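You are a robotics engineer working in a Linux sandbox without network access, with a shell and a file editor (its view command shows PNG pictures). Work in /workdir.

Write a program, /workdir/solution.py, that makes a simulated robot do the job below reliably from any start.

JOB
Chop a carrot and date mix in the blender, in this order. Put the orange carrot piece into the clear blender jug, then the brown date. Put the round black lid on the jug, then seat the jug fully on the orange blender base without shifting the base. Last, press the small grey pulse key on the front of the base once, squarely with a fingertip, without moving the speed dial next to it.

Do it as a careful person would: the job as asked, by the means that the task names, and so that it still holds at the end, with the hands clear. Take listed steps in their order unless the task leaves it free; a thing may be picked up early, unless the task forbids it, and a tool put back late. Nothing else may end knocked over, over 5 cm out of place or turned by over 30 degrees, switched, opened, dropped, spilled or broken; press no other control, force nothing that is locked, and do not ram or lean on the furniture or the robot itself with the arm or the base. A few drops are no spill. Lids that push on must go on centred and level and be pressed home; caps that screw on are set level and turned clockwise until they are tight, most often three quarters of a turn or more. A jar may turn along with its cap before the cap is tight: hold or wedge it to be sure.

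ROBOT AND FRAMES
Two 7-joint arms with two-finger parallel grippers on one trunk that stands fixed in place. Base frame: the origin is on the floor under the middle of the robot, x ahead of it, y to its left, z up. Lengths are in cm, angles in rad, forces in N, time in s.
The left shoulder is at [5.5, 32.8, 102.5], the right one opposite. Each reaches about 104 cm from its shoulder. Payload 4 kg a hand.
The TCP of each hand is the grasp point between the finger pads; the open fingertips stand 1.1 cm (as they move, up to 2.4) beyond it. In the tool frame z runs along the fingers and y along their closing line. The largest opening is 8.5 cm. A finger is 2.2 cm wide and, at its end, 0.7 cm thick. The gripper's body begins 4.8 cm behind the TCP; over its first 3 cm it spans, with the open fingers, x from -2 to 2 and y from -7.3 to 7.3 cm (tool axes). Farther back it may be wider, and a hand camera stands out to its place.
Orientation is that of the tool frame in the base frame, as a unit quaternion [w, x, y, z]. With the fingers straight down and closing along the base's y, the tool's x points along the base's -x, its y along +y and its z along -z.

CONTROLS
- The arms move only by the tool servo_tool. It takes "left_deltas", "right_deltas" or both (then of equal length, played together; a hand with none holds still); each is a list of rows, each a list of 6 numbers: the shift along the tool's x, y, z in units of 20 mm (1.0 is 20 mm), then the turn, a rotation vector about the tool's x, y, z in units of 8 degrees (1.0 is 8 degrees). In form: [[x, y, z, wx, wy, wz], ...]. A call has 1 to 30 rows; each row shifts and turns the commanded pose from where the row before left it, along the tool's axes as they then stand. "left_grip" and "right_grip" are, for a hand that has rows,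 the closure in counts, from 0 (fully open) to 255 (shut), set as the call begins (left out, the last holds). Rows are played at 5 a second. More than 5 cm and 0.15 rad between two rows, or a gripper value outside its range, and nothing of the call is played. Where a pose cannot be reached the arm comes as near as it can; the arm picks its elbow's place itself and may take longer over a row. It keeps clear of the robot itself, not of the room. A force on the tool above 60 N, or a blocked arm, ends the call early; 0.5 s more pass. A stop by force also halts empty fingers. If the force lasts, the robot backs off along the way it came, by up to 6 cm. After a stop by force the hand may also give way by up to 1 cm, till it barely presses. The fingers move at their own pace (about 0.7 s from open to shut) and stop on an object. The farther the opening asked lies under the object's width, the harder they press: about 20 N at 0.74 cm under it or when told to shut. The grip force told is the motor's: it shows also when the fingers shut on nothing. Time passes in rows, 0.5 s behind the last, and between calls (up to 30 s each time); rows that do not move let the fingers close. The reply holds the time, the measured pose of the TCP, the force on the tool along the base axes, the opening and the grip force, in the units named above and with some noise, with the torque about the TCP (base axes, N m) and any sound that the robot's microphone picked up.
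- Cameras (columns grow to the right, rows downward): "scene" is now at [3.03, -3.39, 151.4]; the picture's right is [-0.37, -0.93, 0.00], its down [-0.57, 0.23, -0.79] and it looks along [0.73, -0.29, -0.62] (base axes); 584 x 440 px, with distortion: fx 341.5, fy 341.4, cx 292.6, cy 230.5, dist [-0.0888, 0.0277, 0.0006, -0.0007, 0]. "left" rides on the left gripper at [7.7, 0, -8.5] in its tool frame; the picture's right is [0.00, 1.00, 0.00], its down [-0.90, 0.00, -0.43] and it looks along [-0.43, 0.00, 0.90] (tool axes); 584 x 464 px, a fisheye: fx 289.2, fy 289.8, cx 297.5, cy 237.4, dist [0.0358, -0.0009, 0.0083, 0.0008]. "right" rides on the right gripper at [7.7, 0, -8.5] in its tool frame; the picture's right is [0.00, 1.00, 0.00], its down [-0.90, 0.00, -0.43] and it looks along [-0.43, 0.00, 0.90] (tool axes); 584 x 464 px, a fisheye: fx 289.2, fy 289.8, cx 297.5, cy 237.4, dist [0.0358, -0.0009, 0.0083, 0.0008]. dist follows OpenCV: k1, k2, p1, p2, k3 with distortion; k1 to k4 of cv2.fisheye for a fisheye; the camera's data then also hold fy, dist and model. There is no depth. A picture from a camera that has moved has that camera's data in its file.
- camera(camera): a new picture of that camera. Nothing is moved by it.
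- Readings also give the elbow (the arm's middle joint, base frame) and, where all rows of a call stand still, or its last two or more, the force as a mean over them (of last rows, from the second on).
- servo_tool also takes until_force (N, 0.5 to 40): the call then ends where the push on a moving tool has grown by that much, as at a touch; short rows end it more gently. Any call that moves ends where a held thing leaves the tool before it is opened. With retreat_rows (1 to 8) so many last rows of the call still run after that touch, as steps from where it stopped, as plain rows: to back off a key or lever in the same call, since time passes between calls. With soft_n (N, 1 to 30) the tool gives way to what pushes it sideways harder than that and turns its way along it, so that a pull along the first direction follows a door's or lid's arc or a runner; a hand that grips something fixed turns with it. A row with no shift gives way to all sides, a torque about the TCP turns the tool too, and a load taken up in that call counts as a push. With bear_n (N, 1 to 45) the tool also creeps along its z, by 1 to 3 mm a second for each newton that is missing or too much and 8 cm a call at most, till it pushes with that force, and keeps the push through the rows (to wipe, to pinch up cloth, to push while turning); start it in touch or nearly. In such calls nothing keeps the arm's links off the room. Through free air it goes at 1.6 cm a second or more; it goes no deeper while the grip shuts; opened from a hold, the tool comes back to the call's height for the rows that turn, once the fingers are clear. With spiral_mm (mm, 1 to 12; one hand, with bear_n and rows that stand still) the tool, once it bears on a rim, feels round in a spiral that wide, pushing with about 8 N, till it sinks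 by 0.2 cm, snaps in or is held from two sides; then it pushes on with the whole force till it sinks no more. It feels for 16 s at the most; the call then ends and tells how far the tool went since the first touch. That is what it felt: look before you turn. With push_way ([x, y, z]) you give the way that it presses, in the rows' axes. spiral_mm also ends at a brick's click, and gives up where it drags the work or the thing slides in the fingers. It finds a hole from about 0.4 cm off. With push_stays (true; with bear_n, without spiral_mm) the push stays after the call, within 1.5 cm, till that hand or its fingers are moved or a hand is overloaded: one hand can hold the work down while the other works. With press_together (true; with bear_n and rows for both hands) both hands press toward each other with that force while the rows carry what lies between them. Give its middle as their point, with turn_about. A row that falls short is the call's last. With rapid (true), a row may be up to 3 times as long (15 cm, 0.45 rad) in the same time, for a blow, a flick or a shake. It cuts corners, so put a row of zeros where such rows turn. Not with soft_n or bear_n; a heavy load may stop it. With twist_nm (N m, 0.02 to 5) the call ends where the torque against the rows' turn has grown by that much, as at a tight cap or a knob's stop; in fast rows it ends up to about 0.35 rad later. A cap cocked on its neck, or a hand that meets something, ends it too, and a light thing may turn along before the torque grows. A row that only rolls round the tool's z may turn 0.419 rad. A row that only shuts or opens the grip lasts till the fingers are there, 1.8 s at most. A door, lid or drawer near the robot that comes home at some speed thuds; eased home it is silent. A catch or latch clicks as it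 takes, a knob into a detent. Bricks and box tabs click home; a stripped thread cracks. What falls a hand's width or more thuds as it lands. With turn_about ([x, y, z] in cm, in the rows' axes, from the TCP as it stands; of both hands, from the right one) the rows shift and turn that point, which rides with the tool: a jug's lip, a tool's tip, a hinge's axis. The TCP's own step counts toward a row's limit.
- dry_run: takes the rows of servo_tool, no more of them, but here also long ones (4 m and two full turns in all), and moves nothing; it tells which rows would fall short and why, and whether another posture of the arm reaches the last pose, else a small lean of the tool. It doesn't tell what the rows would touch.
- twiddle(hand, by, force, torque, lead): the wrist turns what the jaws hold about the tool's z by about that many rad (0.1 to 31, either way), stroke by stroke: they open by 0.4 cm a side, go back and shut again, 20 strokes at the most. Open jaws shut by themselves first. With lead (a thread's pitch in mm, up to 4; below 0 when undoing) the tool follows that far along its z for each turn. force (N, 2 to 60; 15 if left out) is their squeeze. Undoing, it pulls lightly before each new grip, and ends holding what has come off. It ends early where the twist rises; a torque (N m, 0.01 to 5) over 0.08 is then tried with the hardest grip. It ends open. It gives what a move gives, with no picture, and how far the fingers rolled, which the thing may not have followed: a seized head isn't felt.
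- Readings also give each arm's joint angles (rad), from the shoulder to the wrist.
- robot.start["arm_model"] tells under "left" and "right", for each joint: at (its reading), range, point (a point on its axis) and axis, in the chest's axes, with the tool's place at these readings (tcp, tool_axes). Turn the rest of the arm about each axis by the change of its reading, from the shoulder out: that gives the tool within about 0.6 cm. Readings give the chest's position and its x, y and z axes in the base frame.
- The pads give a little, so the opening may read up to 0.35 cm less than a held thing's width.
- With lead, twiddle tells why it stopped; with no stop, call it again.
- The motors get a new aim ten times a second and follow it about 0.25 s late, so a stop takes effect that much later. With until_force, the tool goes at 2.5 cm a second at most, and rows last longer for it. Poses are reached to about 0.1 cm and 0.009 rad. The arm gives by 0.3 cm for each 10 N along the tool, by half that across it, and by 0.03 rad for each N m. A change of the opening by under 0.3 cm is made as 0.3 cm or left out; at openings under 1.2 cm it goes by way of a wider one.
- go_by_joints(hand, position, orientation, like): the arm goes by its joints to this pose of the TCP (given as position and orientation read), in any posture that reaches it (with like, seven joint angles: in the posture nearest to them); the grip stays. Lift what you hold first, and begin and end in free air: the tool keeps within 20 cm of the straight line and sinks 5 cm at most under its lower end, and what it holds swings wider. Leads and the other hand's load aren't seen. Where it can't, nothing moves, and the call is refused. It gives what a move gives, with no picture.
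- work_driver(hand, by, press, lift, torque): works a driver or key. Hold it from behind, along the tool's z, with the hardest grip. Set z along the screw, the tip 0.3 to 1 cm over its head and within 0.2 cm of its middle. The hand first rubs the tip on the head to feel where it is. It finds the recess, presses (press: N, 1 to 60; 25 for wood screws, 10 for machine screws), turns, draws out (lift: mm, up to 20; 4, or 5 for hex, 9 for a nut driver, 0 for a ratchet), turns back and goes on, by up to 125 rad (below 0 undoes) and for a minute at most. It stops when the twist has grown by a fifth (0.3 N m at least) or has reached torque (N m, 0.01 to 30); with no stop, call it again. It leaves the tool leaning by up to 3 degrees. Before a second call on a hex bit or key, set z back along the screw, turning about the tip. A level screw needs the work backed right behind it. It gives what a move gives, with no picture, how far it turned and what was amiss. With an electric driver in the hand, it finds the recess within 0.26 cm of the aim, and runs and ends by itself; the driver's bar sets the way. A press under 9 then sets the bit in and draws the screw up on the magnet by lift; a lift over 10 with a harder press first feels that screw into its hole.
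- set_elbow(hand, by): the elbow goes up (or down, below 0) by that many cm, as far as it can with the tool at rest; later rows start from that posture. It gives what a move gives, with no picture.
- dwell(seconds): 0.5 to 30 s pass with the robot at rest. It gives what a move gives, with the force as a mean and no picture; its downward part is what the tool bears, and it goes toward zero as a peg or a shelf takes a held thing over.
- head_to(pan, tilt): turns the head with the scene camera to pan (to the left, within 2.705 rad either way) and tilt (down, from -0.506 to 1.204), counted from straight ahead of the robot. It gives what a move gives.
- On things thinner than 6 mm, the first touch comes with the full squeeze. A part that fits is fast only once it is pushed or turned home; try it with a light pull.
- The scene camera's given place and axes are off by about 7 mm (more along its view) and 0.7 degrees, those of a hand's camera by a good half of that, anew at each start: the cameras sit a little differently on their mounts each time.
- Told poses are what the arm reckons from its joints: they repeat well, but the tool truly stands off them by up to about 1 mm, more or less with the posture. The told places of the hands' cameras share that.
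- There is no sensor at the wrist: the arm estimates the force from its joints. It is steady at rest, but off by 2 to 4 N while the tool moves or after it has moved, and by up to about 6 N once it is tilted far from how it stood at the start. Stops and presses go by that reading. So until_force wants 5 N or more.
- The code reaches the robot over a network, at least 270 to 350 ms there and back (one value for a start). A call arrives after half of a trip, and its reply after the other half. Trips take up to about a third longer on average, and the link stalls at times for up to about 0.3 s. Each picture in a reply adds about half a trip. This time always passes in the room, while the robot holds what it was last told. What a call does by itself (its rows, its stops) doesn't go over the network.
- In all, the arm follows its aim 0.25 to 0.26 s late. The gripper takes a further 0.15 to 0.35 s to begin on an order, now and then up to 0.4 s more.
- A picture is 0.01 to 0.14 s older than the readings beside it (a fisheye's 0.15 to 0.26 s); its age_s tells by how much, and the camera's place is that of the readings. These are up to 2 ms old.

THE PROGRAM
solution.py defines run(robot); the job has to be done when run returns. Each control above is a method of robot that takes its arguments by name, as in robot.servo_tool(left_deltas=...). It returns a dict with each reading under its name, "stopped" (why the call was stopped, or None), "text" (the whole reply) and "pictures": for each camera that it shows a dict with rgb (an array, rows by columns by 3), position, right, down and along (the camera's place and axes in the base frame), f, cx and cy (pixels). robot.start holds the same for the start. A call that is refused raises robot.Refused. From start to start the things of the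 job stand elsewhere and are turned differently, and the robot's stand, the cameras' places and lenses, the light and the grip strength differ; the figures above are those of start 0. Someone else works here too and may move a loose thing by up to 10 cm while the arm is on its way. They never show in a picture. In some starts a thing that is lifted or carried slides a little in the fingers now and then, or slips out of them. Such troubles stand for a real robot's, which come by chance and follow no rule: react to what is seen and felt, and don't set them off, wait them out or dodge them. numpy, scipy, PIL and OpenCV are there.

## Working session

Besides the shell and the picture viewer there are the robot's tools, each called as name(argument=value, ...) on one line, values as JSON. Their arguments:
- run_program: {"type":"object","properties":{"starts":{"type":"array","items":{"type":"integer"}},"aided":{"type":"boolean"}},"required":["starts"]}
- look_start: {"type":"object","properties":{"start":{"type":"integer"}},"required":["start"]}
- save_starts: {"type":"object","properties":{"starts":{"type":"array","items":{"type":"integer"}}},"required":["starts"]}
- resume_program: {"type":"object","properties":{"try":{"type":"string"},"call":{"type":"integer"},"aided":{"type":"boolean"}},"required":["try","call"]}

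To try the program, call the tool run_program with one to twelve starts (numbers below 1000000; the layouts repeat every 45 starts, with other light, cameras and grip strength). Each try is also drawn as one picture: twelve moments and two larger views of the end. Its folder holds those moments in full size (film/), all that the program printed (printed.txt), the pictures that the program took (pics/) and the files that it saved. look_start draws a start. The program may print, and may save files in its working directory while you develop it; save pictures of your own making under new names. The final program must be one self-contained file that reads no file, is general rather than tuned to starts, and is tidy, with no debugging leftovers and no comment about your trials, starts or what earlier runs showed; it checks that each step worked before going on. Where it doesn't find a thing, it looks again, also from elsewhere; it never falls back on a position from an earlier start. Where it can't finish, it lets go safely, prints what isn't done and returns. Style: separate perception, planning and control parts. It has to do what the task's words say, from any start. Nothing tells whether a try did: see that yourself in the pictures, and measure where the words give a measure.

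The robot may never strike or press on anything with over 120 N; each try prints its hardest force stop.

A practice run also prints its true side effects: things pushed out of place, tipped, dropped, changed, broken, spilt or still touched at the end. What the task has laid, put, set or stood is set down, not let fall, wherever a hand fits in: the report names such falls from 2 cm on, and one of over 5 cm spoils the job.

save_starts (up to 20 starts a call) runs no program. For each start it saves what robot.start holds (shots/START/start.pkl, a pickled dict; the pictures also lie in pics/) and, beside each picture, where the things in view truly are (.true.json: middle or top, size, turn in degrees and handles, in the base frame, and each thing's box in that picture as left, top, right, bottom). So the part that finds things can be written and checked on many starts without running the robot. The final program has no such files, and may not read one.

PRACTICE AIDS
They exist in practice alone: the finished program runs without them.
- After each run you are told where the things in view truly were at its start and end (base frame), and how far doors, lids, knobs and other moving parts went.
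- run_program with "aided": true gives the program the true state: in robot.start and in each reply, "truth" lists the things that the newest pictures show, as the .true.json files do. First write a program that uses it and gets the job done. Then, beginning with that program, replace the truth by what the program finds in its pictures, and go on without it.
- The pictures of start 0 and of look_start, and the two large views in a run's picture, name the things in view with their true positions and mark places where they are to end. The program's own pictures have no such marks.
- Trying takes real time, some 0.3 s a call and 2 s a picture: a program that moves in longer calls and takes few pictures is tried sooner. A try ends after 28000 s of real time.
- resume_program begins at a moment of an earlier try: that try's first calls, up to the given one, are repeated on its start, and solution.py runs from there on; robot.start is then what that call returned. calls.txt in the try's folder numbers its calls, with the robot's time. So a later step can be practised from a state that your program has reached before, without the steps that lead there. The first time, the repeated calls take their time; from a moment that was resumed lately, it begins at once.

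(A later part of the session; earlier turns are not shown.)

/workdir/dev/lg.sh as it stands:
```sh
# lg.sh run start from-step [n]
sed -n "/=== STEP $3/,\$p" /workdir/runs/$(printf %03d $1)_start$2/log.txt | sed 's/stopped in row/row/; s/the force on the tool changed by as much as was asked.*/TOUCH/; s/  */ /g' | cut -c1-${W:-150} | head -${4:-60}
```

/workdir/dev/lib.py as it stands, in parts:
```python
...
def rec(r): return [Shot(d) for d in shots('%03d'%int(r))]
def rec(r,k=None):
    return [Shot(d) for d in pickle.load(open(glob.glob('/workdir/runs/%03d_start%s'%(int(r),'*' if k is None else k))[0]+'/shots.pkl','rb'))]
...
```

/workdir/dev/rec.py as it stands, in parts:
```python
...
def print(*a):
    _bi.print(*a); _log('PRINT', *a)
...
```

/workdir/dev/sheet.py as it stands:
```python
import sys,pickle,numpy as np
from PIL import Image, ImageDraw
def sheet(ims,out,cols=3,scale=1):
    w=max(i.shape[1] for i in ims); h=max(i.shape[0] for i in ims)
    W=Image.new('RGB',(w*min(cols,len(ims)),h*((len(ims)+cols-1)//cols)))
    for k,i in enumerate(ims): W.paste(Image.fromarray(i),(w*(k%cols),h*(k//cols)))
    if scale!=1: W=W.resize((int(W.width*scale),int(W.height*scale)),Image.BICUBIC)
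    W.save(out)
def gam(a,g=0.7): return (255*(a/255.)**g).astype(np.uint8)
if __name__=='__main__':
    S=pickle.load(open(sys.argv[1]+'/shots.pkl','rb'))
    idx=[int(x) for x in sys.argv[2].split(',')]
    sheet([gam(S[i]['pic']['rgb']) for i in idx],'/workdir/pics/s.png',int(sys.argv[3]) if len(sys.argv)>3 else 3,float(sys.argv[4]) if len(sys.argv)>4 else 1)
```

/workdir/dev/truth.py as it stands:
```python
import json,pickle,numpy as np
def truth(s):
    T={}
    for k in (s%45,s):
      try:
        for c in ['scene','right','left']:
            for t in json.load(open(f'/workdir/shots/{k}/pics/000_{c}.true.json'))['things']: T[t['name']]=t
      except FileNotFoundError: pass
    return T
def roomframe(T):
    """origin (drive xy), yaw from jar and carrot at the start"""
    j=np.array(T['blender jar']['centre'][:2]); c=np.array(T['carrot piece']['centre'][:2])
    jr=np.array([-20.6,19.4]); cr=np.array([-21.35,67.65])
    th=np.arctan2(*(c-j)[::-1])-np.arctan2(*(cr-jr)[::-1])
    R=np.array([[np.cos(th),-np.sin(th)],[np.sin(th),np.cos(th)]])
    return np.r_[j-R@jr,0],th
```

View /tmp/s.png

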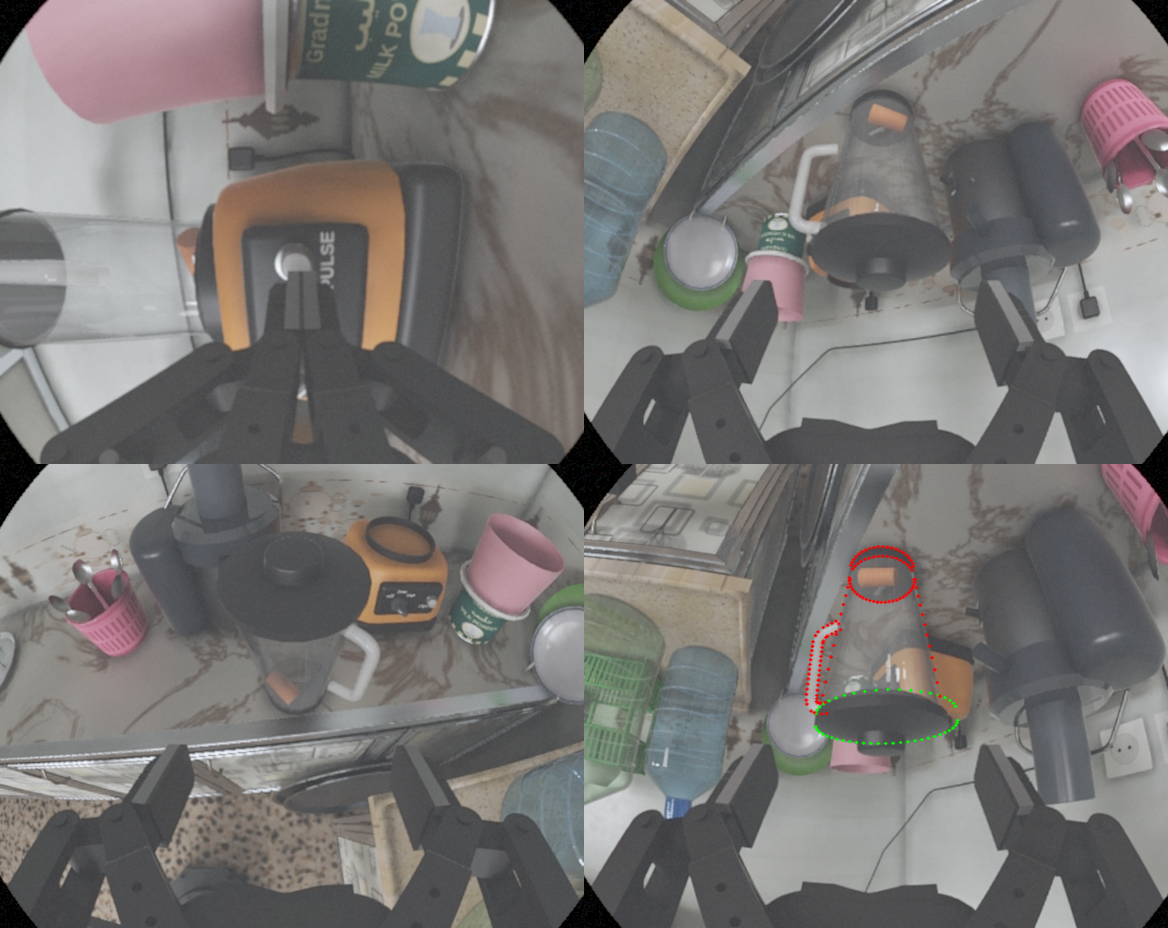

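```bash
cd /workdir/dev && W=140 sh lg.sh 22 0 carrot 90 | grep -v "see.*base\|see.*lid" | head -64; cat > /tmp/v.py <<'EOF'
from lib import *
for k in (1,4):
    S=rec(22,k); print([(i,s.T['date']['centre']) for i,s in enumerate(S) if 'date' in s.T][-2:])
EOF
./py /tmp/v.py
```

```text
 16 === STEP carrot
 21 R servo 7 _grip=46 [-24.2 29.1 35.3] F [ 2.5 -0.1 1. ] w 7.05
 21 plan R cost 0.17 (0.00) lead 1 route None yaw 82 pitch 90 [-2.33 -0.92 -2.72 0.74 -0.33 1.53 0.96]
 25 R servo 18 [-21.1 67.3 10.6] F [-1.2 -1.4 1.4] w 6.99
 25 PIC 5 right eye [-20.2 75.1 19.4]
 25 see 5 r carrot s0.96 n762 err [-0.11 -0.24 -0. ] -3deg
 25 see 5 r date s1.07 n171 err [ 0.22 -0.18 -0. ] -2deg
 31 R servo 18 force=8.0 [-20.9 67.8 2.6] F [-0.5 -0.5 2.7] w 6.99
 34 R servo 7 _grip=255 [-20.9 67.8 2.6] F [-0.5 -0.6 2.8] w 2.83
 36 R servo 5 [-20.9 67.6 8.6] F [-1.6 0.3 0.4] w 2.83
 36 plan R cost 1.63 (0.42) lead 1 route None yaw -63 pitch 60 [-2.56 -0.43 -2.44 1.11 0.17 1.41 2.13]
 42 R servo 19 [-19.2 21.9 32.4] F [-0.1 0.7 0.7] w 2.83
 42 PIC 6 right eye [-24.4 31.8 36.1]
 42 see 6 r jug s0.73 n147 err [0. 0.15 0.08] 0deg
 42 plan R cost 0.70 (0.42) lead 1 route None yaw -3 pitch 59 [-2.81 -0.42 -2.17 1.19 -0.63 1.25 0.58]
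 48 R servo 20 [-13.7 15.7 32.5] F [ 0.9 -0.3 -0.2] w 2.79
 48 PIC 7 right eye [-11.3 15.7 44.1]
 48 see 7 r jug s0.48 n55 nohandle err [-0.02 0.04 0.06] 0deg
 48 see 7 r date none
 54 R servo 20 force=8.0 [-14.2 15.1 23.1] F [ 0.8 -2. 1. ] w 2.79
 54 PIC 8 right eye [-11.8 15.2 34.7]
 54 see 8 r jug s0.57 n54 nohandle err [-0.06 0. 0.1 ] 0deg
 58 R servo 7 _grip=126 [-14.2 15.1 23.2] F [ 0.7 -1.9 1.4] w 4.28 !! heard: thud
 60 R servo 8 [-14.3 15.1 32.5] F [ 0.1 0.5 -0.1] w 4.28
 60 PIC 9 right eye [-11.8 15.2 44. ]
 60 INJUG 9 carrot s0.88 n649 err [-0.06 0.08 0.15] 11deg
 60 === STEP date
 60 plan R cost 4.16 (1.74) lead None route 2 yaw 27 pitch 64 [-2.39 -0.99 -2.74 0.69 -0.34 1.07 0.31]
 65 R JOINTS err 0.03 q [-2.29 -0.39 -2.41 0.9 -0.66 1.18 0.58] [-16.7 60.7 46.5] F [ 1.4 -1.8 -0.9] w 4.28
 69 R JOINTS err 0.04 q [-2.39 -0.99 -2.74 0.69 -0.34 1.07 0.31] [-8.1 70.8 10.3] F [ 0.9 -0.7 0.8] w 4.28
 69 plan R cost 3.63 (1.74) lead 1 route None yaw 27 pitch 64 [-2.38 -0.99 -2.69 0.69 -0.38 1.07 0.32]
 70 R servo 2 [-8.1 70.7 10.1] F [ 1.6 -1.2 0.6] w 4.28
 70 PIC 10 right eye [-6.6 74.3 21.2]
 70 see 10 r date s0.96 n114 err [-0.04 -0.22 -0. ] -2deg
 76 R servo 18 force=8.0 [-5.4 72.3 3. ] F [0.2 0. 1.1] w 4.28
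 78 R servo 7 _grip=255 [-5.3 72.3 3.1] F [0.6 0.4 3. ] w 1.48
 80 R servo 5 [-5.4 72.4 8.9] F [0.6 0.3 0. ] w 1.44
 80 NOPLAN 309
 80 plan R cost 2.74 (0.05) lead None route 2 yaw 28 pitch 74 [-0.27 0.6 -0.08 0.64 -0.13 1.7 0.7 ]
 89 R JOINTS err 0.13 q [-2.29 0.16 -2.06 0.85 -0.53 1.78 1.82] [-39. 28.2 61.2] F [ 0.9 -1.8 1.6] w 1.44
 96 R JOINTS err 0.01 q [-0.27 0.6 -0.08 0.64 -0.13 1.7 0.7 ] [-13.9 15. 32.6] F [2.1 1.9 1. ] w 1.41
 96 plan R cost 0.05 (0.05) lead 1 route None yaw 28 pitch 74 [-0.28 0.6 -0.09 0.64 -0.12 1.7 0.7 ]
 97 R servo 2 [-14. 14.9 32.7] F [ 1.6 -0.2 0.7] w 1.41
 97 PIC 11 right eye [-9.4 17.6 43.2]
 97 see 11 r jug none
 97 PIC 12 scene eye [-73.4 57.1 66.2]
 97 see 12 s jug s0.86 n164 err [-0.18 0.11 0.35] 1deg
 104 R servo 24 force=8.0 [-13.5 15.3 21.5] F [-0.1 -1.4 2.7] w 1.41
 104 PIC 13 right eye [-8.9 17.9 32.1]
 104 see 13 r jug s0.52 n70 nohandle err [-0.03 -0.02 0.01] 0deg
 108 R servo 7 _grip=168 [-13.5 15.3 21.5] F [-0.1 -1.4 2.8] w 2.89 !! heard: thud
 111 R servo 9 [-13.6 15.3 32.6] F [-0.9 0.8 0.3] w 2.93
 111 PIC 14 right eye [-8.9 17.9 43.1]
 111 INJUG 14 date s0.82 n75 err [ 0.02 -0.15 0.26] 7deg
 111 === STEP put_lid_on
 111 plan R cost 0.44 (0.29) lead 3 route None yaw -2 pitch 59 [ 0.47 0.3 -0.06 1.91 0.55 0.54 -0.94]
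 117 R servo 19 [-22.9 43.2 12.3] F [-0.2 -1.3 1.7] w 2.93
 120 R servo 7 _grip=0 [-22.9 43.2 12.3] F [-0.2 -1.3 1.7] w 8.51
 120 PIC 15 right eye [-20.5 43.2 23.9]
 120 see 15 r jug s0.79 n59 nohandle err [-0.03 -0.11 -0.12] 0deg
 126 R servo 18 force=8.0 [-19. 43. 5.4] F [ 0.9 -1.4 1.4] w 8.51
 129 R servo 7 _grip=255 [-19.1 43. 5.6] F [-0.9 -1.2 5.2] w 5.87
 131 R servo 5 [-19.1 43. 10.2] F [ 0.7 -1.6 -0.5] w 5.64
 131 PRINT Trouble: neither arm finds room for it.
[(35, [77.0, -66.9, 104.0]), (36, [77.0, -66.9, 104.0])]
[(60, [89.1, -57.0, 107.4]), (61, [89.5, -55.6, 104.4])]
```

```bash
cd /workdir; wc -l src/*.py; ls runs | tail -30
```

```text
# notes (dev only)
Room frame: origin drive xy, x toward wall, y left. th = room yaw in base frame = jar yaw-135 = drive yaw+90.
robot at (-76..-85, 54..67); th ~0+-7 (most), ~+45 (layouts 2,6,15,27,32,35,36), ~-41 (26,42)
counter z 84.9. carrot (-21.3,67.6) 3x3x5.5 along y; date varies (-26..-2, 55..79) 3.8x1.9x1.8; lid (-19,43)(up to y 53) d16 h5.2 knob z89.1
jar axis (-19,21) mouth d14 z109.9, handle dir -135deg r10.6 z100.7; drive z101.5 d11.6, base 19.6x19.8 top 102.9
key (-10.5,-4,96.4) face -10.9, travel .4; dial (-11.1,2.2,95.7) face -11.9
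juicer (0.9,33.3) 23x27.4 top 120.9; basket (0,58) d14 top 98 spoons 103; bottles (-50.5,-17) d18.4 top128, (-71.5,-6) d25.6 top134
shots/0..44,47,71,90,116 saved (start.pkl + truth)
  289 src/a_head.py
  217 src/b1_view.py
  129 src/b2_shapes.py
  217 src/b3_find.py
  151 src/b4_kitchen.py
  187 src/c1_plan.py
  188 src/c2_errands.py
  203 src/d_control.py
  434 src/e_job.py
 2015 total
008_start0
009_start0
010_start0
011_start0
012_start0
013_start0
014_start0
015_start0
016_start0
017_start1
018_start1
018_start2
019_start0
019_start1
019_start2
019_start26
020_start0
020_start1
020_start2
020_start26
021_start1
021_start2
022_start0
022_start1
022_start15
022_start26
022_start4
022_start6
023_start15
024_start6
```

```bash
cd /workdir; cat src/a_head.py src/b4_kitchen.py
```

```text
"""Carrot and date into the blender jug, lid on, jug onto the base, one pulse.

Lengths are in cm, angles in rad, forces in N, all in the robot's base frame unless said otherwise.
The parts are: geometry, perception, planning, control, and the steps of the job.
"""
from contextlib import suppress
from copy import copy
from dataclasses import dataclass, field, replace
from functools import partial
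from itertools import islice, product

import cv2
import numpy as np
from scipy import ndimage
from scipy.spatial.transform import Rotation

# ======================================================================================
# Geometry
# ======================================================================================

UP = np.array([0.0, 0.0, 1.0])
DEG = np.pi / 180
RANDOM = np.random.default_rng(0)


class Trouble(Exception):
    """A step has not worked."""


class OutOfReach(Trouble):
    """No free way was found."""


class Missed(Trouble):
    """A thing has not come to its place, but may stay in the hand for another go."""


class Slipped(Trouble):
    """The fingers have lost what they held."""


def unit(v):
    return v / np.maximum(norm(v), 1e-12)[..., None]


def norm(v):
    return np.sqrt(np.einsum("...i,...i", v, v))


def wrap(angle):
    return (angle + np.pi) % (2 * np.pi) - np.pi


def heading(yaw):
    return np.stack([np.cos(yaw), np.sin(yaw), np.zeros_like(yaw, float)], -1)


def bearing(v):
    return np.arctan2(v[..., 1], v[..., 0])


def turn(rotvec):
    return Rotation.from_rotvec(rotvec).as_matrix()


def turn_vector(matrix):
    return Rotation.from_matrix(matrix).as_rotvec()


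@dataclass(eq=False)
class Pose:
    """A frame: its origin p and its axes, the columns of R."""
    p: np.ndarray
    R: np.ndarray = field(default_factory=lambda: np.eye(3))

    @staticmethod
    def upright(p, yaw=0.0):
        return Pose(np.array(p, float), turn(UP * yaw))

    def __matmul__(self, other):
        return Pose(self.at(other.p), self.R @ other.R)

    def at(self, local):
        return np.asarray(local, float) @ self.R.T + self.p

    def local(self, points):
        return (np.asarray(points, float) - self.p) @ self.R

    def inverse(self):
        return Pose(-self.p @ self.R, self.R.T)

    def shifted(self, by):
        return Pose(self.p + by, self.R)

    def back(self, distance):
        return self.shifted(-distance * self.R[:, 2])

    def turned(self, rotvec, about):
        matrix = turn(rotvec)
        return Pose(about + matrix @ (self.p - about), matrix @ self.R)

    def angle_to(self, other):
        return norm(turn_vector(self.R.T @ other.R))

    def gap_to(self, other, lever):
        """The distance to another pose, with the turn between them counted at a lever's length."""
        return norm(other.p - self.p) + lever * self.angle_to(other)

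    def steps_to(self, other, step, turn_step):
        """Evenly spaced poses on the straight way to another pose, that one included."""
        spin = turn_vector(self.R.T @ other.R)
        count = int(np.ceil(max(norm(other.p - self.p) / step, norm(spin) / turn_step, 1e-6)))
        return [Pose(self.p + (other.p - self.p) * t, self.R @ turn(spin * t))
                for t in np.arange(1, count + 1) / count]

    @property
    def yaw(self):
        return bearing(self.R[:, 0])

    @property
    def tilt(self):
        return np.arccos(np.clip(self.R[2, 2], -1, 1))


def tool_pose(p, yaw, pitch, roll=0.0):
    """Fingers pointing to the heading yaw, pitch below level; at roll 0 the camera is on top."""
    z = np.cos(pitch) * heading(yaw) - np.sin(pitch) * UP
    x = np.sin(pitch) * heading(yaw) + np.cos(pitch) * UP
    return Pose(np.array(p, float), np.column_stack([x, np.cross(z, x), z]) @ turn(UP * roll))


@dataclass(eq=False)
class Column:
    """An upright round solid, hollow if it has a bore. The margin is the distance to keep from it."""
    foot: np.ndarray
    radius: float
    height: float
    margin: float = 4.0
    bore: float = -np.inf

    def distance(self, points):
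        local = points - self.foot
        radius = np.hypot(local[..., 0], local[..., 1])
        out = np.maximum(radius - self.radius, self.bore - radius)
        over = np.abs(local[..., 2] - self.height / 2) - self.height / 2
        return np.hypot(np.maximum(out, 0), np.maximum(over, 0)) + np.minimum(np.maximum(out, over), 0)


@dataclass(eq=False)
class Box:
    """A solid between two corners in a frame."""
    frame: Pose
    low: tuple
    high: tuple
    margin: float = 4.0

    def distance(self, points):
        local = self.frame.local(points)
        out = np.maximum(self.low - local, local - self.high)
        return norm(np.maximum(out, 0)) + np.minimum(out.max(-1), 0)


class Drop(Box):
    """Room in which a load would fall to the floor if it slipped; only the load is to keep out of it."""


@dataclass(eq=False)
class Rod:
    """A solid around the line between two points."""
    a: np.ndarray
    b: np.ndarray
    radius: float
    margin: float = 4.0

    def distance(self, points):
        along = self.b - self.a
        t = np.clip(((points - self.a) * along).sum(-1) / (along * along).sum(-1), 0, 1)
        return norm(points - self.a - t[..., None] * along) - self.radius


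@dataclass(eq=False)
class Group:
    """Several solids taken as one."""
    solids: list
    margin: float = 4.0

    def distance(self, points):
        return np.min([solid.distance(points) for solid in self.solids], 0)


# ======================================================================================
# The robot's build
# ======================================================================================

SIDES = ("left", "right")
FULL_OPENING = 8.5
BODY = [Column(np.zeros(3), 9.0, 140.0, 2.0), Column(UP * 140, 12.0, 25.0, 1.0),
        Box(Pose(np.zeros(3)), (-15, -45, 0), (20, 45, 77))]
# Each link's balls lie between two joints, at some share of the way, and have a radius.
LINK_BALLS = ([(1, 3, t, 5.8) for t in (0.25, 0.4, 0.55, 0.7)] + [(1, 3, 0.85, 6.5), (1, 3, 1.0, 7.5), (3, 5, 0.2, 6.5)]
              + [(3, 5, t, 5.5) for t in (0.4, 0.6, 0.8)] + [(3, 5, 1.0, 6.5)])


def fingertip(opening):
    """How far the fingertips stand beyond the TCP."""
    return 2.45 - 1.35 * (max(opening, 0) / FULL_OPENING) ** 2.3


def hand_balls(opening):
    """Balls (x, y, z, radius in the tool frame) that cover the fingers, gripper, camera and wrist."""
    half, tip = opening / 2, fingertip(opening)
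    side = [(0, half + 0.4, tip - 1.1, 1.1), (0, half + 0.6, tip - 2.8, 1.3), (0, half + 1.5, tip - 5.4, 1.9),
            (0, 3.7 + 0.45 * half, -6.0, 2.0), (0, 4.4 + 0.2 * half, -8.0, 2.1), (0, 1.8, -7.0, 2.3),
            (8.2, 0.9, -10.0, 2.1), (-4.0, 0.9, -10.2, 2.3), (6.2, 2.8, -15.8, 2.5)]
    middle = [(0, 0, z, 4.3) for z in (-12.5, -16.0, -19.5, -23.0, -27.0)] + [(6.2, 0, -15.8, 2.5)]
    return np.array(side + [(x, -y, z, r) for x, y, z, r in side] + middle)


class Chain:
    """Kinematics of one arm, for many postures at once."""

    def __init__(self, start, side):
        model = start["arm_model"][side]
        chest = Pose(np.array(start["chest position"]), np.array(start["chest axes"]).T)
        self.at = np.array(model["at"])
        self.low, self.high = np.array(model["range"]).T
        self.points = chest.at(model["point"])
        self.axes = unit(np.array(model["axis"]) @ chest.R.T)
        self.tool = chest @ Pose(np.array(model["tcp"]), turn(turn_vector(np.array(model["tool_axes"]).T)))
        self.skew = np.array([np.cross(np.eye(3), axis) for axis in self.axes])
        self.shoulder = self.points[1]
        self.wrist = self.tool.local(self.points[5])
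        self.upper, self.lower = norm(np.diff(self.points[1::2], axis=0))

    def forward(self, q):
        """TCP, tool axes, joint places and joint axes of each posture."""
        change = (np.atleast_2d(q) - self.at)[:, :, None, None]
        turns = np.eye(3) + np.sin(change) * self.skew + (1 - np.cos(change)) * (self.skew @ self.skew)
        R, shift = np.tile(np.eye(3), (len(change), 1, 1)), 0.0
        points, axes = [], []
        for j in range(7):
            points.append(R @ self.points[j] + shift)
            axes.append(R @ self.axes[j])
            R = R @ turns[:, j]
            shift = points[j] - R @ self.points[j]
        return R @ self.tool.p + shift, R @ self.tool.R, np.stack(points, 1), np.stack(axes, 1)

    def pose(self, q):
        tcp, R, _, _ = self.forward(q)
        return Pose(tcp[0], R[0])

    def reach(self, q, p, R, rounds):
        """Bring postures to tool poses by the least joint motion, as the robot's servo does."""
        for _ in range(rounds):
            tcp, tool, points, axes = self.forward(q)
            twist = 0.5 * np.cross(tool, R, axis=-2).sum(-1)
            cosine = 0.5 * ((tool * R).sum((-1, -2)) - 1)
            error = np.hstack([(p - tcp) / 30, unit(twist) * np.arctan2(norm(twist), cosine)[:, None]])
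            Jt = np.concatenate([np.cross(axes, tcp[:, None] - points) / 30, axes], 2)
            step = (Jt @ np.linalg.solve(Jt.transpose(0, 2, 1) @ Jt + 0.002 * np.eye(6), error[..., None]))[..., 0]
            step /= np.maximum(1, 2 * np.abs(step).max(1, keepdims=True))
            q = np.clip(q + step, self.low + 0.03, self.high - 0.03)
        return q, norm(error) < 0.006

    def spans(self, poses):
        """Whether the wrist lies neither too near nor too far from the shoulder at all these tool poses."""
        span = norm(np.array([pose.at(self.wrist) for pose in poses]) - self.shoulder)
        cosine = (span ** 2 - self.upper ** 2 - self.lower ** 2) / (2 * self.upper * self.lower)
        return np.cos(self.high[3] - 0.03) < cosine.min() and cosine.max() < np.cos(0.25)

    def slack(self, q):
        """How far each posture is from a joint's end or from a straight elbow."""
        return np.minimum(np.minimum(q - self.low, self.high - q).min(-1), q[..., 3] - 0.2)

    def droop(self, q):
        """How far each posture's elbow is swung away from its highest place."""
        joints = self.forward(q)[2]
        line = unit(joints[:, 5] - self.shoulder)
        sides = unit(np.cross(line, joints[:, 3] - self.shoulder)), unit(np.cross(line, UP))
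        return np.arccos(np.clip((sides[0] * sides[1]).sum(-1), -1, 1))

    def balls(self, q, hand):
        """Centres and radii of balls that cover the links, and of the hand's balls, in each posture."""
        tcp, R, joints, _ = self.forward(q)
        links = np.stack([joints[:, a] + t * (joints[:, b] - joints[:, a]) for a, b, t, _ in LINK_BALLS], 1)
        centres = np.concatenate([links, hand[:, :3] @ R.transpose(0, 2, 1) + tcp[:, None]], 1)
        return centres, np.r_[[ball[3] for ball in LINK_BALLS], hand[:, 3]]


# ======================================================================================
# Perception: the cameras and what is known of the room
# ======================================================================================

COUNTER = 84.9


class Eyes:
    """Makes views of pictures. Pictures that show a hand's open fingers correct the place of its camera."""
    FINGER_VIEWS = 4

    def __init__(self, pictures):
        self.whites = {camera: [] for camera in pictures}
        self.errors = {camera: Pose(np.zeros(3)) for camera in pictures}
        self.finger_views = {side: [] for side in SIDES}

    def view(self, camera, picture, arms, of_load=False):
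        """A view without the parts that the arms hide; their loads hide things too, unless the view is of them."""
        self.whites[camera].append(white_of(picture))
        for arm in arms:
            if arm.side == camera and arm.load is None and abs(arm.opening - FULL_OPENING) < 0.1:
                self.calibrate(camera, picture, arm.pose)
        balls = [arm.chain.balls(arm.q, hand_balls(arm.opening) if of_load else arm.hand()) for arm in arms]
        blockers = np.vstack([np.column_stack([centres[0], radii]) for centres, radii in balls])
        return View(picture, told_camera(picture) @ self.errors[camera], np.median(self.whites[camera], 0), blockers)

    def calibrate(self, side, picture, tool):
        views = self.finger_views[side]
        if len(views) < self.FINGER_VIEWS:
            mount = views[0].camera if views else tool.inverse() @ told_camera(picture)
            views.append(View(picture, mount))
            match = find_mount_error(views, mount)
            if match.support > 0.4:
                self.errors[side] = match.pose

    def align_head(self, sightings):
        """Turn the head's camera so that it sees things where the hands' cameras saw them at the same time."""
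        turns = [np.cross(unit(view.camera.local(match.pose.p)), unit(view.camera.local(near.pose.p)))
                 for (name, view, match), (same, hand_view, near) in product(sightings, repeat=2)
                 if name == same and hand_view.fisheye and not view.fisheye and norm(match.pose.p - near.pose.p) < 6]
        if turns:
            self.errors["scene"] = Pose(np.zeros(3), turn(np.median(turns, 0)))


class Kitchen:
    """The things as last seen, and the zones to keep out of, laid out from where the blender's base is found."""

    def __init__(self):
        self.things, self.ranges = {}, {}
        self.loose = ["base", "jug", "lid", "carrot", "date"]
        self.lidded = self.handle_seen = False
        self.frame = self.worktop = self.drop = None
        self.zones = [Box(Pose(np.zeros(3)), (-200, -200, 0), (200, 200, COUNTER + 18), 2.0)]

    def lay_out(self, base):
        frame = self.frame = Pose.upright(np.r_[base.p[:2], COUNTER], base.yaw)
        self.worktop = Box(frame, (-30, -15, -5), (15, 105, 50))
        self.drop = Drop(frame, (-300, -300, -90), (-28, 300, 200), 7.0)
        counter = [Box(frame, (-28, -60, -90), (30, 300, -0.5), 0.8), Box(frame, (-28, -60, -90), (30, 300, -4))]
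        walls = [Box(frame, (20, -200, -90), (90, 300, 200)), Box(frame, (-300, -100, -90), (90, -47, 200))]
        cupboards = [Box(frame, (-15, 18, 68), (30, 300, 200)), Box(frame, (-300, -60, 68), (-55, -12, 200))]
        sink_and_juicer = [Box(frame, (-300, -60, -90), (-38, 13, 3), 2.5), Box(frame, (-9, 21, 0), (14, 47, 26), 3.0)]
        vessels = [Column(frame.at([x, y, 0]), radius, height) for x, y, radius, height in (
            (-50.5, -17, 9.2, 35), (-50.5, -17, 4, 43), (-71.5, -6, 12.8, 39), (-71.5, -6, 5, 49), (-88.5, -0.6, 3.6, 33),
            (-7, -21, 8, 25), (-22.5, -39, 13, 25), (1, 30, 5, 36), (0, 58, 8, 18), (-10, 114, 17, 17))]
        self.zones = counter + walls + cupboards + sink_and_juicer + vessels

    def solids(self):
        """The things' names and shapes."""
        for name, pose in self.things.items():
            if name == "base":
                yield name, Box(pose, (-11, -9.8, 0), (9.8, 9.8, 15.5), 2.0)
                yield name, Column(pose.p, 6.5, BASE_RING[3], 2.0)
            elif name == "jug":
                yield name, Column(pose.p, 5.8, 9, 3.0)
                yield name, Column(pose.p + 9 * UP, 6.7, 9, 3.0, bore=5.9)
                yield name, Column(pose.p + 18 * UP, 7.5, 7, 3.0, bore=6.9)
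                yield "handle", Rod(pose.at([10, 0, 10]), pose.at([10, 0, 22]), 1.5, 3.0)
            elif name in PIECES:
                length, radius, _ = PIECES[name]
                yield name, Rod(pose.at([radius - length, 0, radius]), pose.at([length - radius, 0, radius]), radius, 1.5)
            if name == "lid" or (name == "jug" and self.lidded):
                underside = pose.p if name == "lid" else pose.at(LID_ON_JUG.p)
                yield name, Column(underside, 8.0, 3.0, 2.0)
                yield name, Column(underside, 3.0, 5.2, 2.0)

    def obstacles(self, margins):
        """All obstacles; some things may be given other margins, and with a margin of 0 they are left out."""
        solids = [replace(solid, margin=margins.get(name, solid.margin)) for name, solid in self.solids()]
        return BODY + self.zones + [solid for solid in solids if solid.margin > 0]

    def patch(self, name, anywhere):
        if anywhere or name not in self.things:
            return Patch(self.frame.at([-8, 45, 0]), 62, self.worktop)
        last = self.things[name].p
        return Patch(last, 14, lean=0.06) if last[2] > COUNTER + 5 else Patch(np.r_[last[:2], COUNTER], 14)

    def look_alikes(self, name):
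        """Balls around the other orange and brown things, and around what shows through the jug and its handle."""
        balls = [("base", (0, 0, 10), 14), ("jug", (0, 0, 6), 6.5), ("jug", (9, 0, 13), 3.5), ("jug", (9, 0, 19), 3.5),
                 ("carrot", (0, 0, 1.5), 3.4), ("room", (-2, 59, 15), 8)]
        frames = dict(self.things, room=self.frame)
        return [np.r_[frames[other].at(place), radius] for other, place, radius in balls
                if other != name and other in frames]

    def find(self, name, view, anywhere):
        """Look for a thing in a view, near its last place or anywhere on the counter."""
        if name == "base":
            return find_base(view, COUNTER, self.things.get(name))
        if self.frame is None:
            return None
        patch = self.patch(name, anywhere)
        if name == "jug":
            return find_jug(view, patch, self.lidded, self.things.get(name))
        if name == "lid":
            return find_lid(view, patch)
        return find_piece(name, view.without(self.look_alikes(name)), patch)

    def spot(self, name, view, anywhere=False, wanted=True):
        """Find a thing and note its pose; an earlier sighting from nearer by holds till the thing is seen to move.

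        An unsure match at a new place only counts for a piece that is wanted, since a closer look will follow."""
        match = self.find(name, view, anywhere)
        if match is None:
            return None
        last = self.things.get(name)
        if name in PIECES and last is not None and match.pose.angle_to(last) > np.pi / 2:
            match.pose = match.pose.turned(np.pi * UP, match.pose.p)
        distance = norm(match.pose.p - view.eye)
        moved = last is None or match.pose.gap_to(last, 4) > 0.6 + (max(distance, self.ranges[name]) / 60) ** 2
        if moved and not (match.sure or (wanted and name in PIECES)):
            return None
        if name == "jug":
            self.handle_seen = match.whole or (self.handle_seen and not moved)
        if moved or distance < 1.2 * self.ranges[name]:
            if name == "base" and (last is None or (not moved and norm((last.p - self.frame.p)[:2]) < 0.1)):
                self.lay_out(match.pose)
            self.things[name], self.ranges[name] = match.pose, distance
        return match

    def take_away(self, name):
        self.loose.remove(name)
        return self.things.pop(name)

    def expect(self, name, pose):
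        """Note that a thing is out of the hand, and where it should now be."""
        if name not in self.loose:
            self.loose.append(name)
        self.things[name], self.ranges[name] = Pose.upright(pose.p, 0.0 if name == "lid" else pose.yaw), 80.0
```

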